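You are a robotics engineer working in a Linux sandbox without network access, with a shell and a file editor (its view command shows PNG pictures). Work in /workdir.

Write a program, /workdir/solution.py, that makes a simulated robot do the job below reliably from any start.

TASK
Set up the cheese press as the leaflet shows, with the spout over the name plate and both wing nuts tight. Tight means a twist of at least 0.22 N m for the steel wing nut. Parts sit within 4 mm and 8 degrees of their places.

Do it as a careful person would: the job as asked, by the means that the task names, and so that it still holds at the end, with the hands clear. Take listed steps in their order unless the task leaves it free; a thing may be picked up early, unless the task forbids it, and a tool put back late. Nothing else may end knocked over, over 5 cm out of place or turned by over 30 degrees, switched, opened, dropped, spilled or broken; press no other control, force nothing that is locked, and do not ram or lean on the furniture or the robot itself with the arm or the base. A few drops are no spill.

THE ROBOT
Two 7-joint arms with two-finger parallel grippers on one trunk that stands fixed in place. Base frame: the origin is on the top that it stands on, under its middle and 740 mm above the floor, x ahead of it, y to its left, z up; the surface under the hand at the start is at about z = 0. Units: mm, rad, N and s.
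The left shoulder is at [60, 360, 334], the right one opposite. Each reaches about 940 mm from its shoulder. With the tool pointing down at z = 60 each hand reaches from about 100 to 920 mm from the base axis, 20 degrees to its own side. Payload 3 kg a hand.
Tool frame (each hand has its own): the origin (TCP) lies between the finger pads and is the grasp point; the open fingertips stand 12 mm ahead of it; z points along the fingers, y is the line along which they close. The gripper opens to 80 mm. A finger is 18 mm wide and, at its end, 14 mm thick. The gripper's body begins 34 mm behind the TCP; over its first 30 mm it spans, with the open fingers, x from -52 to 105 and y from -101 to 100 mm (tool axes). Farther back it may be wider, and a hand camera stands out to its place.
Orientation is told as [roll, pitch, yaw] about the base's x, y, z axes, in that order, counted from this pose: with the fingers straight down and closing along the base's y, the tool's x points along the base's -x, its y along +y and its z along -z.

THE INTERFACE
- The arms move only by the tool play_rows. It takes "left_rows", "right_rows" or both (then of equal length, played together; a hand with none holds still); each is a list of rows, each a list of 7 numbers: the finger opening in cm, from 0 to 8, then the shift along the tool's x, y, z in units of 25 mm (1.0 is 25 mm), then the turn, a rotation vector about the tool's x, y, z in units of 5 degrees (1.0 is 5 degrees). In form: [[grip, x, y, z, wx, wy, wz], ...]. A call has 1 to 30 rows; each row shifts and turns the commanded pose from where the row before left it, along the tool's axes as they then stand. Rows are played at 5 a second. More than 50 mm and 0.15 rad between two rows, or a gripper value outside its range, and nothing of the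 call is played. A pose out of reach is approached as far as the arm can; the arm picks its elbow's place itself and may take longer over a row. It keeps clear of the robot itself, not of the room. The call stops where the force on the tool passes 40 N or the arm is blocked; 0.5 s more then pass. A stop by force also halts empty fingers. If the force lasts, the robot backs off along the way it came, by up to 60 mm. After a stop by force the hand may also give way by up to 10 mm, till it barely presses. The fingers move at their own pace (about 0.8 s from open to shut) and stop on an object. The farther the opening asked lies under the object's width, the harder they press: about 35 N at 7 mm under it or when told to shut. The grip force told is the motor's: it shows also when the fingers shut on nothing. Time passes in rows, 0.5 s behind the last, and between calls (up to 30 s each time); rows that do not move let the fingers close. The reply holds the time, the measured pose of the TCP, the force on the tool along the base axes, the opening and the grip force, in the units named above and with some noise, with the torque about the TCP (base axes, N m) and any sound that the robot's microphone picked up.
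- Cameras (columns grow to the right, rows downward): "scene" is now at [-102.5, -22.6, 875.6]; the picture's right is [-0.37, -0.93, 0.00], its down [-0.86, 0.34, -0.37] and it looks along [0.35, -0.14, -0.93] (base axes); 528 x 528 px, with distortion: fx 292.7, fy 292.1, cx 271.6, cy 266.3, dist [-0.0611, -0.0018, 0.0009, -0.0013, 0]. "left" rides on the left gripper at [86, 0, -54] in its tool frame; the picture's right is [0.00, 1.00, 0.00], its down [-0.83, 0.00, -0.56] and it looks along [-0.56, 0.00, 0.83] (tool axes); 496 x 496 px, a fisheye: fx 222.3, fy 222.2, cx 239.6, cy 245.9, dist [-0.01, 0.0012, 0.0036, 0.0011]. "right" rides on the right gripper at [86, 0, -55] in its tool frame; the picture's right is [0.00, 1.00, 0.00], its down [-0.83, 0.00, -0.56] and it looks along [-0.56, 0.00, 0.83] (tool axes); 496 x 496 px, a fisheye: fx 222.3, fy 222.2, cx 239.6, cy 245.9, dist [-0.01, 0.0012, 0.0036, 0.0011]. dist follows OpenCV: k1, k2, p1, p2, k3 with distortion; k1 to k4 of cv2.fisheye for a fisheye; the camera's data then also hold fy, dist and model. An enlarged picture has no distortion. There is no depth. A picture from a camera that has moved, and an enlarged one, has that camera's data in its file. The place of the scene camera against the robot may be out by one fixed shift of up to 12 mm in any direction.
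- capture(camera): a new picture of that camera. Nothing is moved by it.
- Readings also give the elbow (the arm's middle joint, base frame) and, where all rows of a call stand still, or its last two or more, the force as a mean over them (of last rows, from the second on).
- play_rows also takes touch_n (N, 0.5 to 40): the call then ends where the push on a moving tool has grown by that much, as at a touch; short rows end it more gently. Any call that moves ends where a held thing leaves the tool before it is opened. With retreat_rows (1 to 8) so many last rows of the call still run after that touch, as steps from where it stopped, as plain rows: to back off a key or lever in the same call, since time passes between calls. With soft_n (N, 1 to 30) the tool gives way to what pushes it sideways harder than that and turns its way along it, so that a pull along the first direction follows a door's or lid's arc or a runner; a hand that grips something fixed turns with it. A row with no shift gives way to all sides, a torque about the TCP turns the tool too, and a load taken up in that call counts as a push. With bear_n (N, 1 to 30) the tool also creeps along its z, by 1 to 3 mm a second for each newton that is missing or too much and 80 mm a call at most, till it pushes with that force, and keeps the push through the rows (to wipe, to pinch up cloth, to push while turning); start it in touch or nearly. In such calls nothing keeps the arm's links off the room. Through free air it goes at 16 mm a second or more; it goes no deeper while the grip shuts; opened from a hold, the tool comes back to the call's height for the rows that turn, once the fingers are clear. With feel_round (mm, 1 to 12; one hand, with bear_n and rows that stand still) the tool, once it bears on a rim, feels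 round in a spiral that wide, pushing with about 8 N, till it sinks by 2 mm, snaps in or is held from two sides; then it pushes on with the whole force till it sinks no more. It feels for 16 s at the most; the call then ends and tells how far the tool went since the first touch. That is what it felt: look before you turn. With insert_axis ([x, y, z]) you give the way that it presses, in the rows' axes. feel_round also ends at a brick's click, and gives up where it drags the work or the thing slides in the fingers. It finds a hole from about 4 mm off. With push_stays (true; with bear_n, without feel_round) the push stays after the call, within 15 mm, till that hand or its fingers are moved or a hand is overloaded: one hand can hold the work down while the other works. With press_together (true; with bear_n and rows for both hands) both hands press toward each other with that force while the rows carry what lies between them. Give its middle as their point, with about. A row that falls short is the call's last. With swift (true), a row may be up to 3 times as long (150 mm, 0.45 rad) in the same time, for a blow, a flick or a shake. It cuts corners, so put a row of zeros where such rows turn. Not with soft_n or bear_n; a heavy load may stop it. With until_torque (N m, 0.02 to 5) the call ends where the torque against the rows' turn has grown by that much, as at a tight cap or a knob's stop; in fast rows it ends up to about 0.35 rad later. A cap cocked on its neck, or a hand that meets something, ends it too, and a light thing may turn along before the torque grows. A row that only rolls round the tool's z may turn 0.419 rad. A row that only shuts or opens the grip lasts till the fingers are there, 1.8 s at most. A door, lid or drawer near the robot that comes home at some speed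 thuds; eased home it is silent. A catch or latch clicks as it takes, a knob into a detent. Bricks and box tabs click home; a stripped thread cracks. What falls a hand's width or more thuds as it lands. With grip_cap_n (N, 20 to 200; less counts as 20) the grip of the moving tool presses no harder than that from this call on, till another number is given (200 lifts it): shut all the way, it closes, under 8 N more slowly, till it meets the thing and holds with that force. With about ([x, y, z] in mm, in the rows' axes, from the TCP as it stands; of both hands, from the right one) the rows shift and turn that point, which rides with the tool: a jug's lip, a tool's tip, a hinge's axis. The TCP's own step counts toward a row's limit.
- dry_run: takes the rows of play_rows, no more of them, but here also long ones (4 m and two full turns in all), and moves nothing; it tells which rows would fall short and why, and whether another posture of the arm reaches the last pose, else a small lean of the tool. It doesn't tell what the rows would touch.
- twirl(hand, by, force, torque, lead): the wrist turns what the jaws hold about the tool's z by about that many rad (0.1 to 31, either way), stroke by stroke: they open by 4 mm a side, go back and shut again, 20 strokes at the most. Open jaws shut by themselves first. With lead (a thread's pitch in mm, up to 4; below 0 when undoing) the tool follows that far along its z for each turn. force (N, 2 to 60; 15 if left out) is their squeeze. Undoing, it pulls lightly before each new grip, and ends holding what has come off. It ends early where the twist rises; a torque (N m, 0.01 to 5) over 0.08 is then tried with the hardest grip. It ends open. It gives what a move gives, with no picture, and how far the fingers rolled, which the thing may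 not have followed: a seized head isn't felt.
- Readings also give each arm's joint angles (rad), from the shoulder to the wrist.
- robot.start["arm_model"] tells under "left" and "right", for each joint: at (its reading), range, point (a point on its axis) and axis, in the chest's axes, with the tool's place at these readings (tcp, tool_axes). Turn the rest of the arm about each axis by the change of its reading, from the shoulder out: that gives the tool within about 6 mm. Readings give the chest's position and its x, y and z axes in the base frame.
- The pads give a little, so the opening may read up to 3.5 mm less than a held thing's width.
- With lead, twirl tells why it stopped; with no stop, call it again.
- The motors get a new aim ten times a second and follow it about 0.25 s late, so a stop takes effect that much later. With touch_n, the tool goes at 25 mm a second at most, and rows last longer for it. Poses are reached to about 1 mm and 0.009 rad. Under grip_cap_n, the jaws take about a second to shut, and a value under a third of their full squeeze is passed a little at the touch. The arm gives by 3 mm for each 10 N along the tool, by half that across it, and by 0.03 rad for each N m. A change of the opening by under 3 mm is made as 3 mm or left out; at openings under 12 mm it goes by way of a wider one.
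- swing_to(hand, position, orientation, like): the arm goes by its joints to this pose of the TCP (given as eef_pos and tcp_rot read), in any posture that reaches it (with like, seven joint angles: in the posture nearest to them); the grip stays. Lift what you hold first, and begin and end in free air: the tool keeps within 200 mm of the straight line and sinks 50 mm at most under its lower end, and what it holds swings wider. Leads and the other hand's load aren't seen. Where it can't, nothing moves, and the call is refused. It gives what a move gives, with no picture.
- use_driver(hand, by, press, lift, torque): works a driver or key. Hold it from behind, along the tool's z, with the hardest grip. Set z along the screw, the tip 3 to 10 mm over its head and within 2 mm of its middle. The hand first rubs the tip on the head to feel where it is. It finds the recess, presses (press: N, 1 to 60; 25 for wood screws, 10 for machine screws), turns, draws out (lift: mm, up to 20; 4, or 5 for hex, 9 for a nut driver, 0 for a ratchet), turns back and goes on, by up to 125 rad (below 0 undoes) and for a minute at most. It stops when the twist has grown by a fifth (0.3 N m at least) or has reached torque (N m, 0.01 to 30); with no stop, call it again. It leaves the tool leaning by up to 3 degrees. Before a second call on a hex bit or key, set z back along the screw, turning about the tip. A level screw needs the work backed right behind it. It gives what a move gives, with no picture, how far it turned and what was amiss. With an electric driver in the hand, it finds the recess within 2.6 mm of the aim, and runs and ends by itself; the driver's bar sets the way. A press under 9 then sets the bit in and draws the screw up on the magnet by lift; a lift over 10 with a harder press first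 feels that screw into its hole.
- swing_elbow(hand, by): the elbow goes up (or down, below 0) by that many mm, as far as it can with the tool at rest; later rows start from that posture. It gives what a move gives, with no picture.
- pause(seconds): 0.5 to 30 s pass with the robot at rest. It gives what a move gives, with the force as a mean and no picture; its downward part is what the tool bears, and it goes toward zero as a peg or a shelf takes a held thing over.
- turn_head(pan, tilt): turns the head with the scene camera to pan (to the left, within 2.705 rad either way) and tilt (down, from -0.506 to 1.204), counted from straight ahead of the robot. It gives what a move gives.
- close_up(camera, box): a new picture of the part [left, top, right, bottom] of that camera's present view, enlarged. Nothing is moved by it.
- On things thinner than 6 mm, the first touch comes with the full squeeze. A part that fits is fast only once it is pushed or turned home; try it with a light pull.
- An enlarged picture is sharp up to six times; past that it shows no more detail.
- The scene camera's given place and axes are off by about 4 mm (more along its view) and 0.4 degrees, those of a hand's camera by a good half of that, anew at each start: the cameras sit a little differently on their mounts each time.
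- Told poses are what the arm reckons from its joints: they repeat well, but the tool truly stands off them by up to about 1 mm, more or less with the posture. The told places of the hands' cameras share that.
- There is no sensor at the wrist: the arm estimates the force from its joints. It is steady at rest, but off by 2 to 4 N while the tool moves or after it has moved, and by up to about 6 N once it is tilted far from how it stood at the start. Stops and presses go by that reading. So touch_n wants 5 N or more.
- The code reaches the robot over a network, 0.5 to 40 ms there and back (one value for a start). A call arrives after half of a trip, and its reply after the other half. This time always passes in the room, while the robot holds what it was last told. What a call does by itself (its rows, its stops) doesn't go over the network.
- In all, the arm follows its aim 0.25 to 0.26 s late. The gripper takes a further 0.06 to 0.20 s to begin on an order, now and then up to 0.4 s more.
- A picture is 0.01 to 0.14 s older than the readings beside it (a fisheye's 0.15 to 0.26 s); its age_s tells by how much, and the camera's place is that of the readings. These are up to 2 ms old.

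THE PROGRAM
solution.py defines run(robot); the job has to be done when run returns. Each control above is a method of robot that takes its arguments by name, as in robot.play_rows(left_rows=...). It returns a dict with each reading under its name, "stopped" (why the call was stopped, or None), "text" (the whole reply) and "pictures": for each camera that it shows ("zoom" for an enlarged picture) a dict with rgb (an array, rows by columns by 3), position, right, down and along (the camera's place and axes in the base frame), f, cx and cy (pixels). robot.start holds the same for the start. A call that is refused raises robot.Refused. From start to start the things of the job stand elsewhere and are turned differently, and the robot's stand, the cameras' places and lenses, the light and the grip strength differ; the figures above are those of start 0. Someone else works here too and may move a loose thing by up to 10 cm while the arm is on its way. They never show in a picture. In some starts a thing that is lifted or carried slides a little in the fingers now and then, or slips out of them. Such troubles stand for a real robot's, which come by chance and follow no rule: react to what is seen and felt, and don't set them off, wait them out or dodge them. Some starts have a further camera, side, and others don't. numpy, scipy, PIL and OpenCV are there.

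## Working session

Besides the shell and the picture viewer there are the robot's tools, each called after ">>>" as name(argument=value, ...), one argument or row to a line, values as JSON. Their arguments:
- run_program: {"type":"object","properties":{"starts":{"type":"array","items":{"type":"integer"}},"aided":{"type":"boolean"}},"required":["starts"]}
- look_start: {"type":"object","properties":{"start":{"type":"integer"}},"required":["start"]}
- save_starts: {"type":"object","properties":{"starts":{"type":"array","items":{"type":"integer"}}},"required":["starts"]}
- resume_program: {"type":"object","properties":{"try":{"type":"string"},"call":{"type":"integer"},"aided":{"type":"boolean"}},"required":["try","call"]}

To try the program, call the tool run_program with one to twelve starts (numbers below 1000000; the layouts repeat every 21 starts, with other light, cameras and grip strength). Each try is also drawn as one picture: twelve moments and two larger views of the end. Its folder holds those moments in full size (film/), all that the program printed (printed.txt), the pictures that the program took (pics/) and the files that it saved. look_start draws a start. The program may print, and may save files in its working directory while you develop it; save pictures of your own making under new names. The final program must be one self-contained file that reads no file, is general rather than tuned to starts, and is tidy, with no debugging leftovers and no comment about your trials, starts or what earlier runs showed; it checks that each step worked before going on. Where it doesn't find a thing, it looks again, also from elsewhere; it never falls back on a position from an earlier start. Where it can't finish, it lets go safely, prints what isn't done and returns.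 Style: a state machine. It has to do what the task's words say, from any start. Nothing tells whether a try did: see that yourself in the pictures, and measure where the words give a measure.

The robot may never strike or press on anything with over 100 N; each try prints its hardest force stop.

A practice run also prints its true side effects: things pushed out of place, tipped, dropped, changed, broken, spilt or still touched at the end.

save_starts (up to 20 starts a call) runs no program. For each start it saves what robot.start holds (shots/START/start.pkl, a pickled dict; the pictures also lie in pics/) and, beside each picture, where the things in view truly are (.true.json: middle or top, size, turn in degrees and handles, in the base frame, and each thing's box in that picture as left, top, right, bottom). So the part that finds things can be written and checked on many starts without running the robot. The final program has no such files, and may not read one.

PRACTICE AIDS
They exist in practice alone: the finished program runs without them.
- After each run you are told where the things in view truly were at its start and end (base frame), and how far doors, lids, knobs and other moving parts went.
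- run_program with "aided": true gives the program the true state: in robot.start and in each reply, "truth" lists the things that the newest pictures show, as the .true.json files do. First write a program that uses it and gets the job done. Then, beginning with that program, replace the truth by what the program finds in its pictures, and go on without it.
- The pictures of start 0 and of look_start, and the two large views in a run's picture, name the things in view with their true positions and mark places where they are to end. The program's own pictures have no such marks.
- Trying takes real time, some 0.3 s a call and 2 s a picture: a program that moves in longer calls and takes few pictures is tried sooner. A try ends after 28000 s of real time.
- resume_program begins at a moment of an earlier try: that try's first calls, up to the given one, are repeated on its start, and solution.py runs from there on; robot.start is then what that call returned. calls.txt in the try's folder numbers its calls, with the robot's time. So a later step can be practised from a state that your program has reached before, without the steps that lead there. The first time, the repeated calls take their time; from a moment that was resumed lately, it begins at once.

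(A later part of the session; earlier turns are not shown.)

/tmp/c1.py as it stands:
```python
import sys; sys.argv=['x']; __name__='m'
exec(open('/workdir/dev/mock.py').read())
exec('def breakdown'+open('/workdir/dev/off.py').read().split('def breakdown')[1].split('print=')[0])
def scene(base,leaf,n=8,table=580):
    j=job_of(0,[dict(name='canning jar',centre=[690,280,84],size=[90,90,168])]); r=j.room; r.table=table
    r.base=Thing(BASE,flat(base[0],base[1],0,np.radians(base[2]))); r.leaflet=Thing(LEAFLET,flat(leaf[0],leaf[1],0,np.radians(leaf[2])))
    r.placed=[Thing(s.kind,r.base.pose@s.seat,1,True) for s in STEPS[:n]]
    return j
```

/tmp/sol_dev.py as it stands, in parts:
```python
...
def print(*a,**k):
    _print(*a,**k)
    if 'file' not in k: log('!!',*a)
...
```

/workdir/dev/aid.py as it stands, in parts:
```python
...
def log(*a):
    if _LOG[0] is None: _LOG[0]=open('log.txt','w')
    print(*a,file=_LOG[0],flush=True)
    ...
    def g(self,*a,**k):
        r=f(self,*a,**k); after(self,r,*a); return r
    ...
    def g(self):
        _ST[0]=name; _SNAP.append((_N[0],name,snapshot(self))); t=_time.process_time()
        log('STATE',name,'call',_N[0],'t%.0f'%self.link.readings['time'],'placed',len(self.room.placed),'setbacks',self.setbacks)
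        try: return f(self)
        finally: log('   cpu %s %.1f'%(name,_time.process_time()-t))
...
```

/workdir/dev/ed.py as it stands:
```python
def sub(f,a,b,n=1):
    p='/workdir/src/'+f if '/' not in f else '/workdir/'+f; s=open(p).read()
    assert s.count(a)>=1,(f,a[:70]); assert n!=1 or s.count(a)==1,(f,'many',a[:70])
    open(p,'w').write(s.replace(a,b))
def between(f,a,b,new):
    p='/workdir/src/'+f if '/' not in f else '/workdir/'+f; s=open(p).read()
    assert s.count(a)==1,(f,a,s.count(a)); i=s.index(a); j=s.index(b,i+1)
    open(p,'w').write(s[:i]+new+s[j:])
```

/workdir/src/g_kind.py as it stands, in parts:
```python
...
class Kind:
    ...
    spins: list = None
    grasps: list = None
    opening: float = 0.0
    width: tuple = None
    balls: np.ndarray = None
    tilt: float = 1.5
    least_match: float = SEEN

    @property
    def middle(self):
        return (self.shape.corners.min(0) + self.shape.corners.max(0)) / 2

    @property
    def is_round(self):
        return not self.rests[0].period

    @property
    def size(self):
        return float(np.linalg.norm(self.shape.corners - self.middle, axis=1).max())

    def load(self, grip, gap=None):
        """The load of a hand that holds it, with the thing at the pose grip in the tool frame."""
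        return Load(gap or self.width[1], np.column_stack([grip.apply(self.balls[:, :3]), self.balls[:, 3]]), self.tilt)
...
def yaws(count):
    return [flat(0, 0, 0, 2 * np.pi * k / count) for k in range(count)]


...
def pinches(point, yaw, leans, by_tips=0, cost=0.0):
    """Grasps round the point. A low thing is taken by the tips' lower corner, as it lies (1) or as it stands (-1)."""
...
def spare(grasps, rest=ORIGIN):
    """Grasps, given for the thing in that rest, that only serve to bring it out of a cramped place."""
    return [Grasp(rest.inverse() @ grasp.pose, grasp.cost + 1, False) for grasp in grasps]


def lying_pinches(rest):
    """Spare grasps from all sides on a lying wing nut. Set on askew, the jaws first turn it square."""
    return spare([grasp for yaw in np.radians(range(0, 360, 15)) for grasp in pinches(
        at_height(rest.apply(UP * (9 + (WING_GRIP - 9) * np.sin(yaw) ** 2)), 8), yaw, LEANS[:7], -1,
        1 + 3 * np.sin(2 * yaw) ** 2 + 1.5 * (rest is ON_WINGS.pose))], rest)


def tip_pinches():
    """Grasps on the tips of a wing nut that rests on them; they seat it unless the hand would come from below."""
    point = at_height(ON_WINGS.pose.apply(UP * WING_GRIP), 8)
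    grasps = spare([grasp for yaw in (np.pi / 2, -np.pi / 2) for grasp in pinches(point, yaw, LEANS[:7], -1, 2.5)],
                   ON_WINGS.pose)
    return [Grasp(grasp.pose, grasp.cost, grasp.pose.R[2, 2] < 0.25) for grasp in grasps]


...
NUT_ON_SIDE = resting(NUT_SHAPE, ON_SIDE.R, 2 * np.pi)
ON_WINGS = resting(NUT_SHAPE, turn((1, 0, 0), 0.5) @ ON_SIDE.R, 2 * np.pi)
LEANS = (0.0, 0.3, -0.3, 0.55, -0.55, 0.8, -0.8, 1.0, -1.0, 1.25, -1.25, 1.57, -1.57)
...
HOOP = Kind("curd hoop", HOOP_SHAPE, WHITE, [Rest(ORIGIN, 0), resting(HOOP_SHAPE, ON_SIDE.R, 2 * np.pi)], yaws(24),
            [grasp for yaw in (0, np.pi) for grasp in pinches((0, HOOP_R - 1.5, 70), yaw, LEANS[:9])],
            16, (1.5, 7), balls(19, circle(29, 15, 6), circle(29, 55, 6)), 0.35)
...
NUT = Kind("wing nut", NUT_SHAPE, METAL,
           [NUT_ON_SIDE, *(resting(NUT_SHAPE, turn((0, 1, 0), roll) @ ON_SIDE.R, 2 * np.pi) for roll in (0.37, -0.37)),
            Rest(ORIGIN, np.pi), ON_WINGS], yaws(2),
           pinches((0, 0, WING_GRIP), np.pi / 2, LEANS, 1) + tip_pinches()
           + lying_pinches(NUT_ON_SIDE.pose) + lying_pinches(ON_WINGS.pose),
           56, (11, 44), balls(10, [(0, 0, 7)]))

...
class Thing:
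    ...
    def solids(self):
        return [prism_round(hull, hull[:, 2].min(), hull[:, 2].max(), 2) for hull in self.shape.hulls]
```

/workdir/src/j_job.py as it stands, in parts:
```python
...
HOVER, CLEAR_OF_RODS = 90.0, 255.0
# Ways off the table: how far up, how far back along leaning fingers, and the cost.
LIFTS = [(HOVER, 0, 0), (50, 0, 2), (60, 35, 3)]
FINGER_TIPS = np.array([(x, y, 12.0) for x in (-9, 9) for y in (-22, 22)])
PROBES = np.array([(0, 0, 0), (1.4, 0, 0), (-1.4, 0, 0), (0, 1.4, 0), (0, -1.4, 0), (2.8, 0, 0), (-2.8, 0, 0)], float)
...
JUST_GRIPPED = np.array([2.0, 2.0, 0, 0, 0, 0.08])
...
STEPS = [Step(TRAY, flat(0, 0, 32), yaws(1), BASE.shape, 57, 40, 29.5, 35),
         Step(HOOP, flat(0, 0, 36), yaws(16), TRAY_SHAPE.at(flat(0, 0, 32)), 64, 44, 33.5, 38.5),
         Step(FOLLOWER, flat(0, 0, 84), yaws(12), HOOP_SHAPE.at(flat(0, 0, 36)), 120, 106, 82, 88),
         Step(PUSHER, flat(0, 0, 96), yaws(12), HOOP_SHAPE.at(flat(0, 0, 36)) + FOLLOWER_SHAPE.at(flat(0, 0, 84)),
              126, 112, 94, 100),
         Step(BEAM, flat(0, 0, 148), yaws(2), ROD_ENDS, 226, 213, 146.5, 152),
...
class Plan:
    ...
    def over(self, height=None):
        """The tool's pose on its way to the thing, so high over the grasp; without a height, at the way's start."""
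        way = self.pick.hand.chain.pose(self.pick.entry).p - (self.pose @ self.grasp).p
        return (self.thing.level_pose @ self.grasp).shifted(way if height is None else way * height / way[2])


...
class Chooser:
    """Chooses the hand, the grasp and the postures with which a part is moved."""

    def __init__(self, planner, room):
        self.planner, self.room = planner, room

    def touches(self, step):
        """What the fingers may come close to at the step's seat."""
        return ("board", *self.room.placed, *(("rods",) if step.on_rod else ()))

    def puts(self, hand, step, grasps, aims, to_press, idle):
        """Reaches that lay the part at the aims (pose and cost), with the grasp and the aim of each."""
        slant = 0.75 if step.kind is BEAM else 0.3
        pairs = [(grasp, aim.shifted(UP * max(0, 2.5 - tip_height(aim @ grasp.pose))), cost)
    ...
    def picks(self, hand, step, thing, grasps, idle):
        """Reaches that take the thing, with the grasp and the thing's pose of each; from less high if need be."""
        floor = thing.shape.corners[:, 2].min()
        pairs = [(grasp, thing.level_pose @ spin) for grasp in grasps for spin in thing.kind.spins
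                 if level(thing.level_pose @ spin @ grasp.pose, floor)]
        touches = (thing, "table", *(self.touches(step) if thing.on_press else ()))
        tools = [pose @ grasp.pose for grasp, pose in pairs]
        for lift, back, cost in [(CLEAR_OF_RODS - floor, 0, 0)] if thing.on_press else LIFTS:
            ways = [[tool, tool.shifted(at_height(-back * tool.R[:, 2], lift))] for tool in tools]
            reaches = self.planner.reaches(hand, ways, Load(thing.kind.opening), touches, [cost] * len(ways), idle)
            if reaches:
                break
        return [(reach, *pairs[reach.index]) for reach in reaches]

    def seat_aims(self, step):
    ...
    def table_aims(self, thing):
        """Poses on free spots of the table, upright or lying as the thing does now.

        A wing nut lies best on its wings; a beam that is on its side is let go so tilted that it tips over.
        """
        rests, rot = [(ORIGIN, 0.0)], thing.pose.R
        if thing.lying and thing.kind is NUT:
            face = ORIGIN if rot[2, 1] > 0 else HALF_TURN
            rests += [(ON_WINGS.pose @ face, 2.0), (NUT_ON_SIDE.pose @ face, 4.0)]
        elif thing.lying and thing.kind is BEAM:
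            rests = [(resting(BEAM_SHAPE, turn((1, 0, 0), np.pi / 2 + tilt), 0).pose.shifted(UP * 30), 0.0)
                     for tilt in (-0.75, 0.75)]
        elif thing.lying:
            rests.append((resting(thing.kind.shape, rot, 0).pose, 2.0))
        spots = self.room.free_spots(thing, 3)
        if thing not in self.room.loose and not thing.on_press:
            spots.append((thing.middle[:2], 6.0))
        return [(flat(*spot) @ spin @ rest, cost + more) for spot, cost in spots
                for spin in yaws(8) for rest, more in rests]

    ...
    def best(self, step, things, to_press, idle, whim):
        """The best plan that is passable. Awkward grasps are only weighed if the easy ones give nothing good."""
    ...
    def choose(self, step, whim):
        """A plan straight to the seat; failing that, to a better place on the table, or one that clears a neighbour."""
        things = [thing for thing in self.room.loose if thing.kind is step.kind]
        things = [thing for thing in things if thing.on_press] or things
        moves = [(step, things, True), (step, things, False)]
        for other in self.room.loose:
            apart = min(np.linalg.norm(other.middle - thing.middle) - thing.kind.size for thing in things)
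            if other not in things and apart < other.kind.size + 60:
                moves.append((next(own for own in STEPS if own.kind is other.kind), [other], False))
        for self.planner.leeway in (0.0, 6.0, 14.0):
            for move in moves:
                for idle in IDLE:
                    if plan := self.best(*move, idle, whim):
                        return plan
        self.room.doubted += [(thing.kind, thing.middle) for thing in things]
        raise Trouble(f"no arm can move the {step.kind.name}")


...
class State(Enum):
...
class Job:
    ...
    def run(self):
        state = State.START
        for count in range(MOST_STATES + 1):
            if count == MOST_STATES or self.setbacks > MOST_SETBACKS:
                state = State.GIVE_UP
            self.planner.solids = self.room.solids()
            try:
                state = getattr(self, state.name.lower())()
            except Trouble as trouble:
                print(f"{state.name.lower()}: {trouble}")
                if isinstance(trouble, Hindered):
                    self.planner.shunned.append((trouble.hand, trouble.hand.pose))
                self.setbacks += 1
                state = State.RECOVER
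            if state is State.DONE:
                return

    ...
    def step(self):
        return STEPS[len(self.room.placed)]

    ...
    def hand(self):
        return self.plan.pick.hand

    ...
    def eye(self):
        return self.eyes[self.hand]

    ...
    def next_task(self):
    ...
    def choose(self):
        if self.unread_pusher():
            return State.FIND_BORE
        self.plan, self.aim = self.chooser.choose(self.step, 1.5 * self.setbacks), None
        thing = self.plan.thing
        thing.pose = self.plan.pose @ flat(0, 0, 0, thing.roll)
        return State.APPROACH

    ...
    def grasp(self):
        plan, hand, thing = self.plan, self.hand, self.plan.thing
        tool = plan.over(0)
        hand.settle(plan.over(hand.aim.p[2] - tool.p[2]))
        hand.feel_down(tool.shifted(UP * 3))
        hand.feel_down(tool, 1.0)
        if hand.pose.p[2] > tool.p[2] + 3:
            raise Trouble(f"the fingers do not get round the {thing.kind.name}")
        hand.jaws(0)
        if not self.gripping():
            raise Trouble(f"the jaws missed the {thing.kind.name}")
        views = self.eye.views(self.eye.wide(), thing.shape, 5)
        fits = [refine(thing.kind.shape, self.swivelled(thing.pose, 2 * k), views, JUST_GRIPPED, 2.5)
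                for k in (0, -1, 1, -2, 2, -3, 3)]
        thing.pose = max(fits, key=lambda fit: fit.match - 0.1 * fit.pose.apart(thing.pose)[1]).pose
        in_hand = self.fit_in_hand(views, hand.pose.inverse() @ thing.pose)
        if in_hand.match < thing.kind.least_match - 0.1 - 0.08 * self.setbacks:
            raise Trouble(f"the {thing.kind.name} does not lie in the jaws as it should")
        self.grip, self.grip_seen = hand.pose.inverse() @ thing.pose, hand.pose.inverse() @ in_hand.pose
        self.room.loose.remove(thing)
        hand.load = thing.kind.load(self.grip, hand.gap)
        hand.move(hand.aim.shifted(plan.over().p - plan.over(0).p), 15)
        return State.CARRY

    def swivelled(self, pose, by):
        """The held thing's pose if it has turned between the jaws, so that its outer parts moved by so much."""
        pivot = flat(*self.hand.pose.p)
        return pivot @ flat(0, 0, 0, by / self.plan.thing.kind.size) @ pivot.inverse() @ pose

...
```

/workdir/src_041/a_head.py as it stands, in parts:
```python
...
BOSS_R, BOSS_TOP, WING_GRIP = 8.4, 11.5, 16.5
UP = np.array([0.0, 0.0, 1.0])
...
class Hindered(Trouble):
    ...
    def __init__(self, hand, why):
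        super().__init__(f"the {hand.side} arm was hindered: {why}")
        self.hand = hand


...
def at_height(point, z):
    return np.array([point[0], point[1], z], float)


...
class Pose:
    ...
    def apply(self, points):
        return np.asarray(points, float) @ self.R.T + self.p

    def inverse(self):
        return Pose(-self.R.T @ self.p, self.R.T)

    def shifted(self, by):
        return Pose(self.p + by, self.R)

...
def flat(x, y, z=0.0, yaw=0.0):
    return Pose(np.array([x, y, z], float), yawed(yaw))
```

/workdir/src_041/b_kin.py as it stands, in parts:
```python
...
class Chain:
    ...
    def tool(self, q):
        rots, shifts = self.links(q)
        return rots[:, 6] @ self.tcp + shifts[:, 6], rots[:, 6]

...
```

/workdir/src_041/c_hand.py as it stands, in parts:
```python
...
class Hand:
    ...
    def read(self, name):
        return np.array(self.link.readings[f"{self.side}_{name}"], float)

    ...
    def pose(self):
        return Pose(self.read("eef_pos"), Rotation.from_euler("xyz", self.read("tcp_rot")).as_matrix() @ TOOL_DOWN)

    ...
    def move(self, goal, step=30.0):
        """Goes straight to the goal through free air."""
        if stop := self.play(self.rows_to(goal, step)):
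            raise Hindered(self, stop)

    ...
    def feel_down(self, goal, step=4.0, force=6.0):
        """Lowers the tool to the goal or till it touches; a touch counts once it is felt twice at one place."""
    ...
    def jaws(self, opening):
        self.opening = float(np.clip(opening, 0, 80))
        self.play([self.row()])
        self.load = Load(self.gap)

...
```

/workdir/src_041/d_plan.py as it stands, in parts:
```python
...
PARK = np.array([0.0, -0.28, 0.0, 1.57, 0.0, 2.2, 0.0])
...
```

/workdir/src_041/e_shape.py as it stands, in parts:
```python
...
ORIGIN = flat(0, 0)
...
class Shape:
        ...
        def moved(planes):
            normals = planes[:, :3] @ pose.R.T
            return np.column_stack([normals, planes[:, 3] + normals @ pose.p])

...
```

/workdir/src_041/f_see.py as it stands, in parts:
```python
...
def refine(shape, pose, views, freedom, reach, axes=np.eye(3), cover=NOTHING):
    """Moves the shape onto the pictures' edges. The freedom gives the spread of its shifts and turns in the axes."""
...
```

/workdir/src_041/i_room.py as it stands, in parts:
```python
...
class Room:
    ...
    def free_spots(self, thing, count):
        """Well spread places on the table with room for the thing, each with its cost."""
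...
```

```bash
cd /workdir && cat > /tmp/e4.py <<'EOF'
exec(open('/workdir/dev/ed.py').read())
between('g_kind.py','def lying_pinches(rest):','def tip_pinches():','''def nut_pinches(rest):
    """Spare grasps from all sides on a wing nut in that rest. Set on askew, the jaws first turn it square."""
    return spare([grasp for yaw in np.radians(range(0, 360, 15)) for grasp in pinches(
        at_height(rest.apply(UP * (9 + (WING_GRIP - 9) * np.sin(yaw) ** 2)), 8), yaw, LEANS[:7], -1,
        1 + 3 * np.sin(2 * yaw) ** 2 + 1.5 * (rest is not NUT_ON_SIDE.pose))], rest)


''')
sub('g_kind.py',"""           + lying_pinches(NUT_ON_SIDE.pose) + lying_pinches(ON_WINGS.pose),
""","""           + nut_pinches(NUT_ON_SIDE.pose) + nut_pinches(ON_WINGS.pose) + nut_pinches(ORIGIN),
""")
sub('a_head.py',"""        self.hand = hand
""","""        self.hand, self.by_slip = hand, "left the tool" in why
""")
sub('j_job.py',"if isinstance(trouble, Hindered):","if isinstance(trouble, Hindered) and not trouble.by_slip:")
sub('j_job.py',"""LIFTS = [(HOVER, 0, 0), (50, 0, 2), (60, 35, 3)]
""","""LIFTS, OUT_OF_MOUTH = [(HOVER, 0, 0), (50, 0, 2), (60, 35, 3)], [(75, 120, 0)]
""")
sub('j_job.py','''    """Chooses the hand, the grasp and the postures with which a part is moved."""

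    def __init__(self, planner, room):
        self.planner, self.room = planner, room
''','''    """Chooses the hand, the grasp and the postures with which a part is moved; no reach may cost over the limit."""

    def __init__(self, planner, room):
        self.planner, self.room = planner, room
        self.limit = np.inf
''')
sub('j_job.py',"""        for lift, back, cost in [(CLEAR_OF_RODS - floor, 0, 0)] if thing.on_press else LIFTS:
""","""        lifts = [(CLEAR_OF_RODS - floor, 0, 0)] if thing.on_press else OUT_OF_MOUTH if thing.toppled_hoop else LIFTS
        for lift, back, cost in lifts:
""")
sub('j_job.py',"""[cost] * len(ways), idle)
            if reaches:
                break
""","""[cost] * len(ways), idle)
            reaches = [reach for reach in reaches if reach.cost < self.limit]
            if reaches:
                break
""")
sub('j_job.py',"moves = [(step, things, True), (step, things, False)]","moves = [(step, [thing for thing in things if not thing.toppled_hoop], True), (step, things, False)]")
sub('j_job.py',"for self.planner.leeway in (0.0, 6.0, 14.0):","for self.planner.leeway, self.limit in ((0.0, 11.0), (6.0, 11.0), (14.0, 11.0), (14.0, np.inf)):")
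sub('j_job.py',"hand.feel_down(tool.shifted(UP * 3))\n        hand.feel_down(tool, 1.0)\n        if hand.pose.p[2] > tool.p[2] + 3:","hand.feel_down(plan.over(3))\n        hand.feel_down(tool, 1.0)\n        if hand.pose.p[2] > tool.p[2] + 3:")
sub('j_job.py',"""        fits = [refine(thing.kind.shape, self.swivelled(thing.pose, 2 * k), views, JUST_GRIPPED, 2.5)
                for k in (0, -1, 1, -2, 2, -3, 3)]
""","""        most = 20 if thing.kind is NUT and not plan.to_press else 6
        fits = [refine(thing.kind.shape, self.swivelled(thing.pose, by), views, JUST_GRIPPED, 2.5)
                for by in range(-most, most + 1, 2)]
""")
sub('g_kind.py',"""    @property
    def roll(self):
""","""    @property
    def toppled_hoop(self):
        return self.kind is HOOP and self.lying

    @property
    def roll(self):
""")
EOF
python3 /tmp/e4.py; cat > /tmp/c6.py <<'EOF'
exec(open('/tmp/c1.py').read())
rng=np.random.default_rng(1)
j=scene((366,195,-93),(634,42,-91),1,880)
for k in range(10):
    xy=(430,4) if k==0 else (rng.uniform(200,480),rng.uniform(-400,0)); yaw=np.radians(-43) if k==0 else rng.uniform(0,6.3)
    hoop=Thing(HOOP,flat(*xy,0,yaw)@HOOP.rests[1].pose); j.room.loose=[hoop]; j.planner.solids=j.room.solids(); j.room.doubted=[]; t=time.time()
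    try:
        p=j.chooser.choose(STEPS[1],0); tool=p.pick.hand.chain.pose(p.put.entry)
        print(np.round(xy),'%.0f'%np.degrees(yaw),p.pick.hand.side,'cost %.1f'%p.cost,p.to_press,'lean %.2f'%np.arccos(-p.grasp.R[2,2]),'lee',j.planner.leeway,'upright %.1f'%(tool@p.grasp.inverse()).R[2,2],'%.0fs'%(time.time()-t))
    except Trouble as e: print(np.round(xy),'%.0f'%np.degrees(yaw),'axis',hoop.pose.R[:,2],e,'%.0fs'%(time.time()-t))
EOF
python3 /tmp/c6.py
```

```text
[430   4] -43 left cost 6.1 False lean 0.55 lee 0.0 upright 1.0 1s
[343. -20.] 52 right cost 6.6 False lean 0.55 lee 0.0 upright 1.0 2s
[ 466. -275.] 153 right cost 8.3 False lean 0.55 lee 0.0 upright 1.0 1s
[ 432. -236.] 198 right cost 5.7 False lean 0.55 lee 0.0 upright 1.0 1s
[208. -99.] 194 right cost 6.9 False lean 0.55 lee 0.0 upright 1.0 2s
[292. -85.] 109 right cost 8.5 False lean 0.80 lee 0.0 upright 1.0 2s
[ 327. -346.] 146 right cost 5.4 False lean 0.55 lee 0.0 upright 1.0 2s
[ 257. -295.] 271 axis [-1.   -0.01  0.  ] no arm can move the curd hoop 1s
[ 279. -206.] 354 right cost 7.8 False lean 0.55 lee 0.0 upright 1.0 1s
[ 469. -110.] 195 axis [-0.26  0.96  0.  ] no arm can move the curd hoop 1s
```

```bash
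cd /workdir && cat > /tmp/e5.py <<'EOF'
exec(open('/workdir/dev/ed.py').read())
sub('j_job.py',"""        elif thing.lying:
            rests.append""","""        elif thing.lying and not thing.toppled_hoop:
            rests.append""")
EOF
python3 /tmp/e5.py; cat > dev/x_hoop.py <<'EOF'
# experiment: hoop laid on its side and set up again (twice); then nuts moved by random spare grasps
_X=dict(force=True,round=0,nut=0)
_NUTSTEP=STEPS[-1]
STEPS[:]=[STEPS[1],STEPS[-2],STEPS[-1],STEPS[0],*STEPS[2:7]]
Job.read_plate=lambda s:(setattr(s,'plate_known',True),s.next_task())[1]
_ch=Chooser.choose
def _choose(self,step,whim):
    things=[t for t in self.room.loose if t.kind is step.kind]; G=step.kind.grasps
    if step.kind is NUT:
        rng=self.planner.random
        for _ in range(8):
            S=[g for g in G if not g.seats]; step.kind.grasps=[S[k] for k in rng.choice(len(S),14)]
            p=self.best(step,things,False,PARK,0); step.kind.grasps=G
            if p: log('=forced grasp cost %.1f'%[g.cost for g in G if g.pose is p.grasp][0],'closing axis',p.grasp.R[:,1]); return p
    elif _X['force']:
        step.kind.grasps=[g for g in G if -0.75<g.pose.R[2,2]<-0.6]
        p=self.best(step,things,False,PARK,0); step.kind.grasps=G
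        if p: return p
        log('!! no forced plan'); _X['force']=False
    return _ch(self,step,whim)
Chooser.choose=_choose
_ta=Chooser.table_aims
def _aims(self,thing):
    if not (_X['force'] and thing.kind is HOOP): return _ta(self,thing)
    rng=np.random.default_rng(_X['round']+int(abs(self.room.base.pose.p[0])/20))
    return [(flat(*spot)@spin@HOOP.rests[1].pose@s2,cost+6*rng.random()) for spot,cost in self.room.free_spots(thing,3) for spin in yaws(8) for s2 in yaws(2)]
Chooser.table_aims=_aims
_lg=Job.let_go
def _letgo(self):
    if _X['force'] and self.plan.thing.kind is HOOP:
        self.hand.jaws(16); self.hand.move(self.hand.aim@Pose(np.array([0,0,-45.]),np.eye(3)),8)
    _lg(self)
Job.let_go=_letgo
_ld=Job.lay_down
def _lay(self):
    _ld(self); self.setbacks=0
    if self.plan.thing.kind is NUT:
        _X['nut']+=1
        return State.FINISH if _X['nut']==4 else State.SURVEY
    _X['round']+=1; _X['force']=_X['round']==2
    if _X['round']==4: STEPS.pop(0)
    return State.SURVEY
Job.lay_down=_lay
def _seat(self):
    log('!! SEAT reached'); self.plan.to_press=False; return State.CARRY
Job.seat=_seat
GUARD=1500
EOF
sh mk.sh aid.py x_hoop.py
```

```text
(no output)
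```

>>> run_program(
  starts=[3,5,8,11,18,20],
  aided=true,
)

```text
start 3: the program ran to its end; ended at 512 s after 509 calls; force stops 0; side effects: none; picture: runs/042_start3/film.png
truly, at the start (base frame, mm): press base middle [366.0, 195.0, 110.0], turned -93.0 degrees; drip tray middle [345.0, 408.0, 10.0], turned 92.0 degrees; curd hoop middle [397.0, -50.0, 38.0], turned -148.0 degrees; follower disc middle [417.0, -185.0, 18.0], turned 77.0 degrees; pusher block middle [508.0, 292.0, 26.0], turned -180.0 degrees; press beam middle [239.0, -79.0, 11.0], turned 97.0 degrees; press spring middle [135.0, 166.0, 16.0], turned 160.0 degrees; press spring middle [126.0, 103.0, 16.0], turned -148.0 degrees; steel wing nut middle [200.0, -295.0, 9.0], turned -141.0 degrees; steel wing nut middle [214.0, 134.0, 9.0], turned -175.0 degrees; cheese press leaflet middle [634.0, 42.0, 133.0], turned -91.0 degrees; canning jar middle [690.0, 580.0, 84.0], turned -76.0 degrees; canning jar middle [680.0, 700.0, 63.0], turned -90.0 degrees; canning jar middle [540.0, 780.0, 63.0], turned -104.0 degrees
truly, at the end (base frame, mm): press base middle [366.0, 195.0, 110.0], turned -93.0 degrees; drip tray middle [345.0, 408.0, 10.0], turned 92.0 degrees; curd hoop middle [379.0, -30.0, 38.0], turned -108.0 degrees; follower disc middle [417.0, -185.0, 18.0], turned 77.0 degrees; pusher block middle [508.0, 292.0, 26.0], turned -180.0 degrees; press beam middle [239.0, -79.0, 11.0], turned 97.0 degrees; press spring middle [135.0, 166.0, 16.0], turned 160.0 degrees; press spring middle [126.0, 103.0, 16.0], turned -148.0 degrees; steel wing nut middle [619.0, 361.0, 8.0], turned -103.0 degrees; steel wing nut middle [200.0, 120.0, 7.0], turned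 -90.0 degrees
approach: the curd hoop is not where it was seen
The cheese press is set up, and both wing nuts are tight.

start 5: the program ran to its end; ended at 624 s after 617 calls; force stops 1, the hardest at 45 N; side effects: none; picture: runs/042_start5/film.png
truly, at the start (base frame, mm): press base middle [368.0, 265.0, 110.0], turned -96.0 degrees; drip tray middle [259.0, 558.0, 10.0], turned -54.0 degrees; curd hoop middle [365.0, 9.0, 38.0], turned -85.0 degrees; follower disc middle [422.0, -153.0, 18.0], turned 99.0 degrees; pusher block middle [514.0, 464.0, 26.0], turned 154.0 degrees; press beam middle [135.0, -144.0, 11.0], turned -114.0 degrees; press spring middle [196.0, 99.0, 16.0], turned 63.0 degrees; press spring middle [235.0, 43.0, 16.0], turned -42.0 degrees; steel wing nut middle [283.0, -82.0, 9.0], turned -85.0 degrees; steel wing nut middle [83.0, 153.0, 9.0], turned 136.0 degrees; cheese press leaflet middle [613.0, 91.0, 133.0], turned -82.0 degrees; canning jar middle [690.0, 680.0, 84.0], turned -76.0 degrees; canning jar middle [680.0, 800.0, 63.0], turned -90.0 degrees; canning jar middle [620.0, -330.0, 63.0], turned -104.0 degrees; canning jar middle [540.0, 880.0, 63.0], turned -104.0 degrees
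truly, at the end (base frame, mm): press base middle [368.0, 265.0, 110.0], turned -96.0 degrees; drip tray middle [259.0, 558.0, 10.0], turned -54.0 degrees; curd hoop middle [379.0, 31.0, 38.0], turned -93.0 degrees; follower disc middle [422.0, -153.0, 18.0], turned 99.0 degrees; pusher block middle [514.0, 464.0, 26.0], turned 154.0 degrees; press beam middle [135.0, -144.0, 11.0], turned -114.0 degrees; press spring middle [196.0, 99.0, 16.0], turned 63.0 degrees; press spring middle [235.0, 43.0, 16.0], turned -42.0 degrees; steel wing nut middle [390.0, 32.0, 56.0], turned -97.0 degrees; steel wing nut middle [267.0, -173.0, 8.0], turned 123.0 degrees
carry: the right arm was hindered: stopped (right hand): the held thing left the tool; the commanded pose is now the measured one
level: no arm can get there
level: no arm can get there
lay_down: the right arm was hindered: stopped in row 3 (right hand): the force on the tool passed its limit at 45 N (the readings are from after the stop); the commanded pose is now the measured one
carry: the wing nut has slipped out
The cheese press is set up, and both wing nuts are tight.

start 8: the program ran to its end; ended at 507 s after 467 calls; force stops 0; side effects: none; picture: runs/042_start8/film.png
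truly, at the start (base frame, mm): press base middle [284.0, -100.0, 110.0], turned 6.0 degrees; drip tray middle [162.0, 152.0, 10.0], turned 90.0 degrees; curd hoop middle [366.0, -308.0, 38.0], turned -92.0 degrees; follower disc middle [159.0, -543.0, 18.0], turned -42.0 degrees; pusher block middle [549.0, -31.0, 26.0], turned 29.0 degrees; press beam middle [349.0, -476.0, 11.0], turned 15.0 degrees; press spring middle [209.0, -266.0, 16.0], turned -60.0 degrees; press spring middle [258.0, -346.0, 16.0], turned -101.0 degrees; steel wing nut middle [155.0, -245.0, 9.0], turned 98.0 degrees; steel wing nut middle [426.0, -592.0, 9.0], turned 131.0 degrees; cheese press leaflet middle [602.0, -322.0, 133.0], turned -82.0 degrees; canning jar middle [620.0, -730.0, 63.0], turned -104.0 degrees
truly, at the end (base frame, mm): press base middle [284.0, -100.0, 110.0], turned 6.0 degrees; drip tray middle [162.0, 152.0, 10.0], turned 90.0 degrees; curd hoop middle [440.0, 120.0, 38.0], turned 23.0 degrees; follower disc middle [159.0, -543.0, 18.0], turned -42.0 degrees; pusher block middle [549.0, -31.0, 26.0], turned 29.0 degrees; press beam middle [349.0, -476.0, 11.0], turned 15.0 degrees; press spring middle [209.0, -266.0, 16.0], turned -60.0 degrees; press spring middle [258.0, -346.0, 16.0], turned -101.0 degrees; steel wing nut middle [84.0, 20.0, 7.0], turned -146.0 degrees; steel wing nut middle [523.0, -804.0, 12.0], turned 55.0 degrees
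carry: the wing nut has slipped out
level: no arm can get there
level: no arm can get there
carry: there is no way to put the wing nut down
carry: there is no way to put the wing nut down
carry: the wing nut has slipped out
carry: the right arm was hindered: stopped (right hand): the held thing left the tool; the commanded pose is now the measured one
approach: the wing nut is not where it was seen
Not done: the wing nut is not in place; the wing nut is not in place; the drip tray is not in place; the follower is not in place; the pusher is not in place; the beam is not in place; the spring is not in place; the spring is not in place; the wing nuts are not known to be tight

start 11: the program ran to its end; ended at 497 s after 492 calls; force stops 0; side effects: none; picture: runs/042_start11/film.png
truly, at the start (base frame, mm): press base middle [198.0, -12.0, 110.0], turned 176.0 degrees; drip tray middle [286.0, 243.0, 10.0], turned -22.0 degrees; curd hoop middle [351.0, -290.0, 38.0], turned 21.0 degrees; follower disc middle [276.0, -513.0, 18.0], turned 5.0 degrees; pusher block middle [540.0, 76.0, 26.0], turned -47.0 degrees; press beam middle [484.0, -163.0, 11.0], turned -90.0 degrees; press spring middle [296.0, -423.0, 16.0], turned -54.0 degrees; press spring middle [411.0, -93.0, 16.0], turned -124.0 degrees; steel wing nut middle [178.0, -283.0, 9.0], turned -90.0 degrees; steel wing nut middle [255.0, -173.0, 9.0], turned -64.0 degrees; cheese press leaflet middle [645.0, -315.0, 133.0], turned -95.0 degrees; canning jar middle [620.0, -630.0, 63.0], turned -104.0 degrees
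truly, at the end (base frame, mm): press base middle [198.0, -12.0, 110.0], turned 176.0 degrees; drip tray middle [286.0, 243.0, 10.0], turned -22.0 degrees; curd hoop middle [471.0, 209.0, 38.0], turned 85.0 degrees; follower disc middle [276.0, -513.0, 18.0], turned 5.0 degrees; pusher block middle [540.0, 76.0, 26.0], turned -47.0 degrees; press beam middle [484.0, -163.0, 11.0], turned -90.0 degrees; press spring middle [296.0, -423.0, 16.0], turned -54.0 degrees; press spring middle [411.0, -93.0, 16.0], turned -124.0 degrees; steel wing nut middle [178.0, -283.0, 9.0], turned -90.0 degrees; steel wing nut middle [414.0, 35.0, 8.0], turned -138.0 degrees
The cheese press is set up, and both wing nuts are tight.

start 18: the program ran to its end; ended at 497 s after 473 calls; force stops 0; side effects: none; picture: runs/042_start18/film.png
truly, at the start (base frame, mm): press base middle [234.0, -178.0, 110.0], turned 0.0 degrees; drip tray middle [174.0, 36.0, 10.0], turned 157.0 degrees; curd hoop middle [399.0, -363.0, 38.0], turned -120.0 degrees; follower disc middle [85.0, -567.0, 18.0], turned 142.0 degrees; pusher block middle [479.0, -249.0, 26.0], turned 93.0 degrees; press beam middle [288.0, -440.0, 11.0], turned -87.0 degrees; press spring middle [270.0, -682.0, 16.0], turned -43.0 degrees; press spring middle [211.0, -417.0, 16.0], turned -175.0 degrees; steel wing nut middle [433.0, -551.0, 9.0], turned 52.0 degrees; steel wing nut middle [227.0, -585.0, 9.0], turned 105.0 degrees; canning jar middle [690.0, 180.0, 84.0], turned -76.0 degrees; cheese press leaflet middle [661.0, -477.0, 133.0], turned -88.0 degrees
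truly, at the end (base frame, mm): press base middle [234.0, -178.0, 110.0], turned 0.0 degrees; drip tray middle [174.0, 36.0, 10.0], turned 157.0 degrees; curd hoop middle [470.0, -29.0, 38.0], turned -32.0 degrees; follower disc middle [85.0, -567.0, 18.0], turned 142.0 degrees; pusher block middle [479.0, -249.0, 26.0], turned 93.0 degrees; press beam middle [288.0, -440.0, 11.0], turned -87.0 degrees; press spring middle [270.0, -682.0, 16.0], turned -43.0 degrees; press spring middle [211.0, -417.0, 16.0], turned -175.0 degrees; steel wing nut middle [578.0, -141.0, 8.0], turned 146.0 degrees; steel wing nut middle [354.0, 121.0, 8.0], turned -173.0 degrees
carry: there is no way to put the wing nut down
carry: there is no way to put the wing nut down
The cheese press is set up, and both wing nuts are tight.

start 20: the program ran to its end; ended at 556 s after 545 calls; force stops 0; side effects: none; picture: runs/042_start20/film.png
truly, at the start (base frame, mm): press base middle [360.0, 202.0, 110.0], turned -95.0 degrees; drip tray middle [256.0, 475.0, 10.0], turned 35.0 degrees; curd hoop middle [405.0, -44.0, 38.0], turned -94.0 degrees; follower disc middle [207.0, -87.0, 18.0], turned -95.0 degrees; pusher block middle [505.0, 378.0, 26.0], turned 36.0 degrees; press beam middle [304.0, -104.0, 11.0], turned -92.0 degrees; press spring middle [359.0, -145.0, 16.0], turned 147.0 degrees; press spring middle [178.0, 156.0, 16.0], turned 43.0 degrees; steel wing nut middle [116.0, 196.0, 9.0], turned 79.0 degrees; steel wing nut middle [346.0, -310.0, 9.0], turned -89.0 degrees; cheese press leaflet middle [611.0, -7.0, 133.0], turned -93.0 degrees; canning jar middle [690.0, 580.0, 84.0], turned -76.0 degrees; canning jar middle [680.0,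 700.0, 63.0], turned -90.0 degrees
truly, at the end (base frame, mm): press base middle [360.0, 202.0, 110.0], turned -95.0 degrees; drip tray middle [256.0, 475.0, 10.0], turned 35.0 degrees; curd hoop middle [410.0, -30.0, 38.0], turned -104.0 degrees; follower disc middle [207.0, -87.0, 18.0], turned -95.0 degrees; pusher block middle [505.0, 378.0, 26.0], turned 36.0 degrees; press beam middle [304.0, -104.0, 11.0], turned -92.0 degrees; press spring middle [359.0, -145.0, 16.0], turned 147.0 degrees; press spring middle [178.0, 156.0, 16.0], turned 43.0 degrees; steel wing nut middle [413.0, -270.0, 7.0], turned 89.0 degrees; steel wing nut middle [590.0, 300.0, 7.0], turned -10.0 degrees
approach: the left arm was hindered: it fell short of its aim
The cheese press is set up, and both wing nuts are tight.
```

```bash
cd /workdir && ls runs | tail -20 && cat dev/x_hoop.py && wc -l src/*.py
```

```text
040_start6
040_start9
041_start125
041_start126
041_start127
041_start128
041_start129
041_start131
041_start134
041_start137
041_start139
041_start141
041_start144
041_start145
042_start11
042_start18
042_start20
042_start3
042_start5
042_start8
# experiment: hoop laid on its side and set up again (twice); then nuts moved by random spare grasps
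_X=dict(force=True,round=0,nut=0)
_NUTSTEP=STEPS[-1]
STEPS[:]=[STEPS[1],STEPS[-2],STEPS[-1],STEPS[0],*STEPS[2:7]]
Job.read_plate=lambda s:(setattr(s,'plate_known',True),s.next_task())[1]
_ch=Chooser.choose
def _choose(self,step,whim):
    things=[t for t in self.room.loose if t.kind is step.kind]; G=step.kind.grasps
    if step.kind is NUT:
        rng=self.planner.random
        for _ in range(8):
            S=[g for g in G if not g.seats]; step.kind.grasps=[S[k] for k in rng.choice(len(S),14)]
            p=self.best(step,things,False,PARK,0); step.kind.grasps=G
            if p: log('=forced grasp cost %.1f'%[g.cost for g in G if g.pose is p.grasp][0],'closing axis',p.grasp.R[:,1]); return p
    elif _X['force']:
        step.kind.grasps=[g for g in G if -0.75<g.pose.R[2,2]<-0.6]
        p=self.best(step,things,False,PARK,0); step.kind.grasps=G
        if p: return p
        log('!! no forced plan'); _X['force']=False
    return _ch(self,step,whim)
Chooser.choose=_choose
_ta=Chooser.table_aims
def _aims(self,thing):
    if not (_X['force'] and thing.kind is HOOP): return _ta(self,thing)
    rng=np.random.default_rng(_X['round']+int(abs(self.room.base.pose.p[0])/20))
    return [(flat(*spot)@spin@HOOP.rests[1].pose@s2,cost+6*rng.random()) for spot,cost in self.room.free_spots(thing,3) for spin in yaws(8) for s2 in yaws(2)]
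Chooser.table_aims=_aims
_lg=Job.let_go
def _letgo(self):
    if _X['force'] and self.plan.thing.kind is HOOP:
        self.hand.jaws(16); self.hand.move(self.hand.aim@Pose(np.array([0,0,-45.]),np.eye(3)),8)
    _lg(self)
Job.let_go=_letgo
_ld=Job.lay_down
def _lay(self):
    _ld(self); self.setbacks=0
    if self.plan.thing.kind is NUT:
        _X['nut']+=1
        return State.FINISH if _X['nut']==4 else State.SURVEY
    _X['round']+=1; _X['force']=_X['round']==2
    if _X['round']==4: STEPS.pop(0)
    return State.SURVEY
Job.lay_down=_lay
def _seat(self):
    log('!! SEAT reached'); self.plan.to_press=False; return State.CARRY
Job.seat=_seat
GUARD=1500
   118 src/a_head.py
   166 src/b_kin.py
   139 src/c_hand.py
   241 src/d_plan.py
   148 src/e_shape.py
   201 src/f_see.py
   220 src/g_kind.py
   188 src/h_find.py
   202 src/i_room.py
   817 src/j_job.py
  2440 total
```

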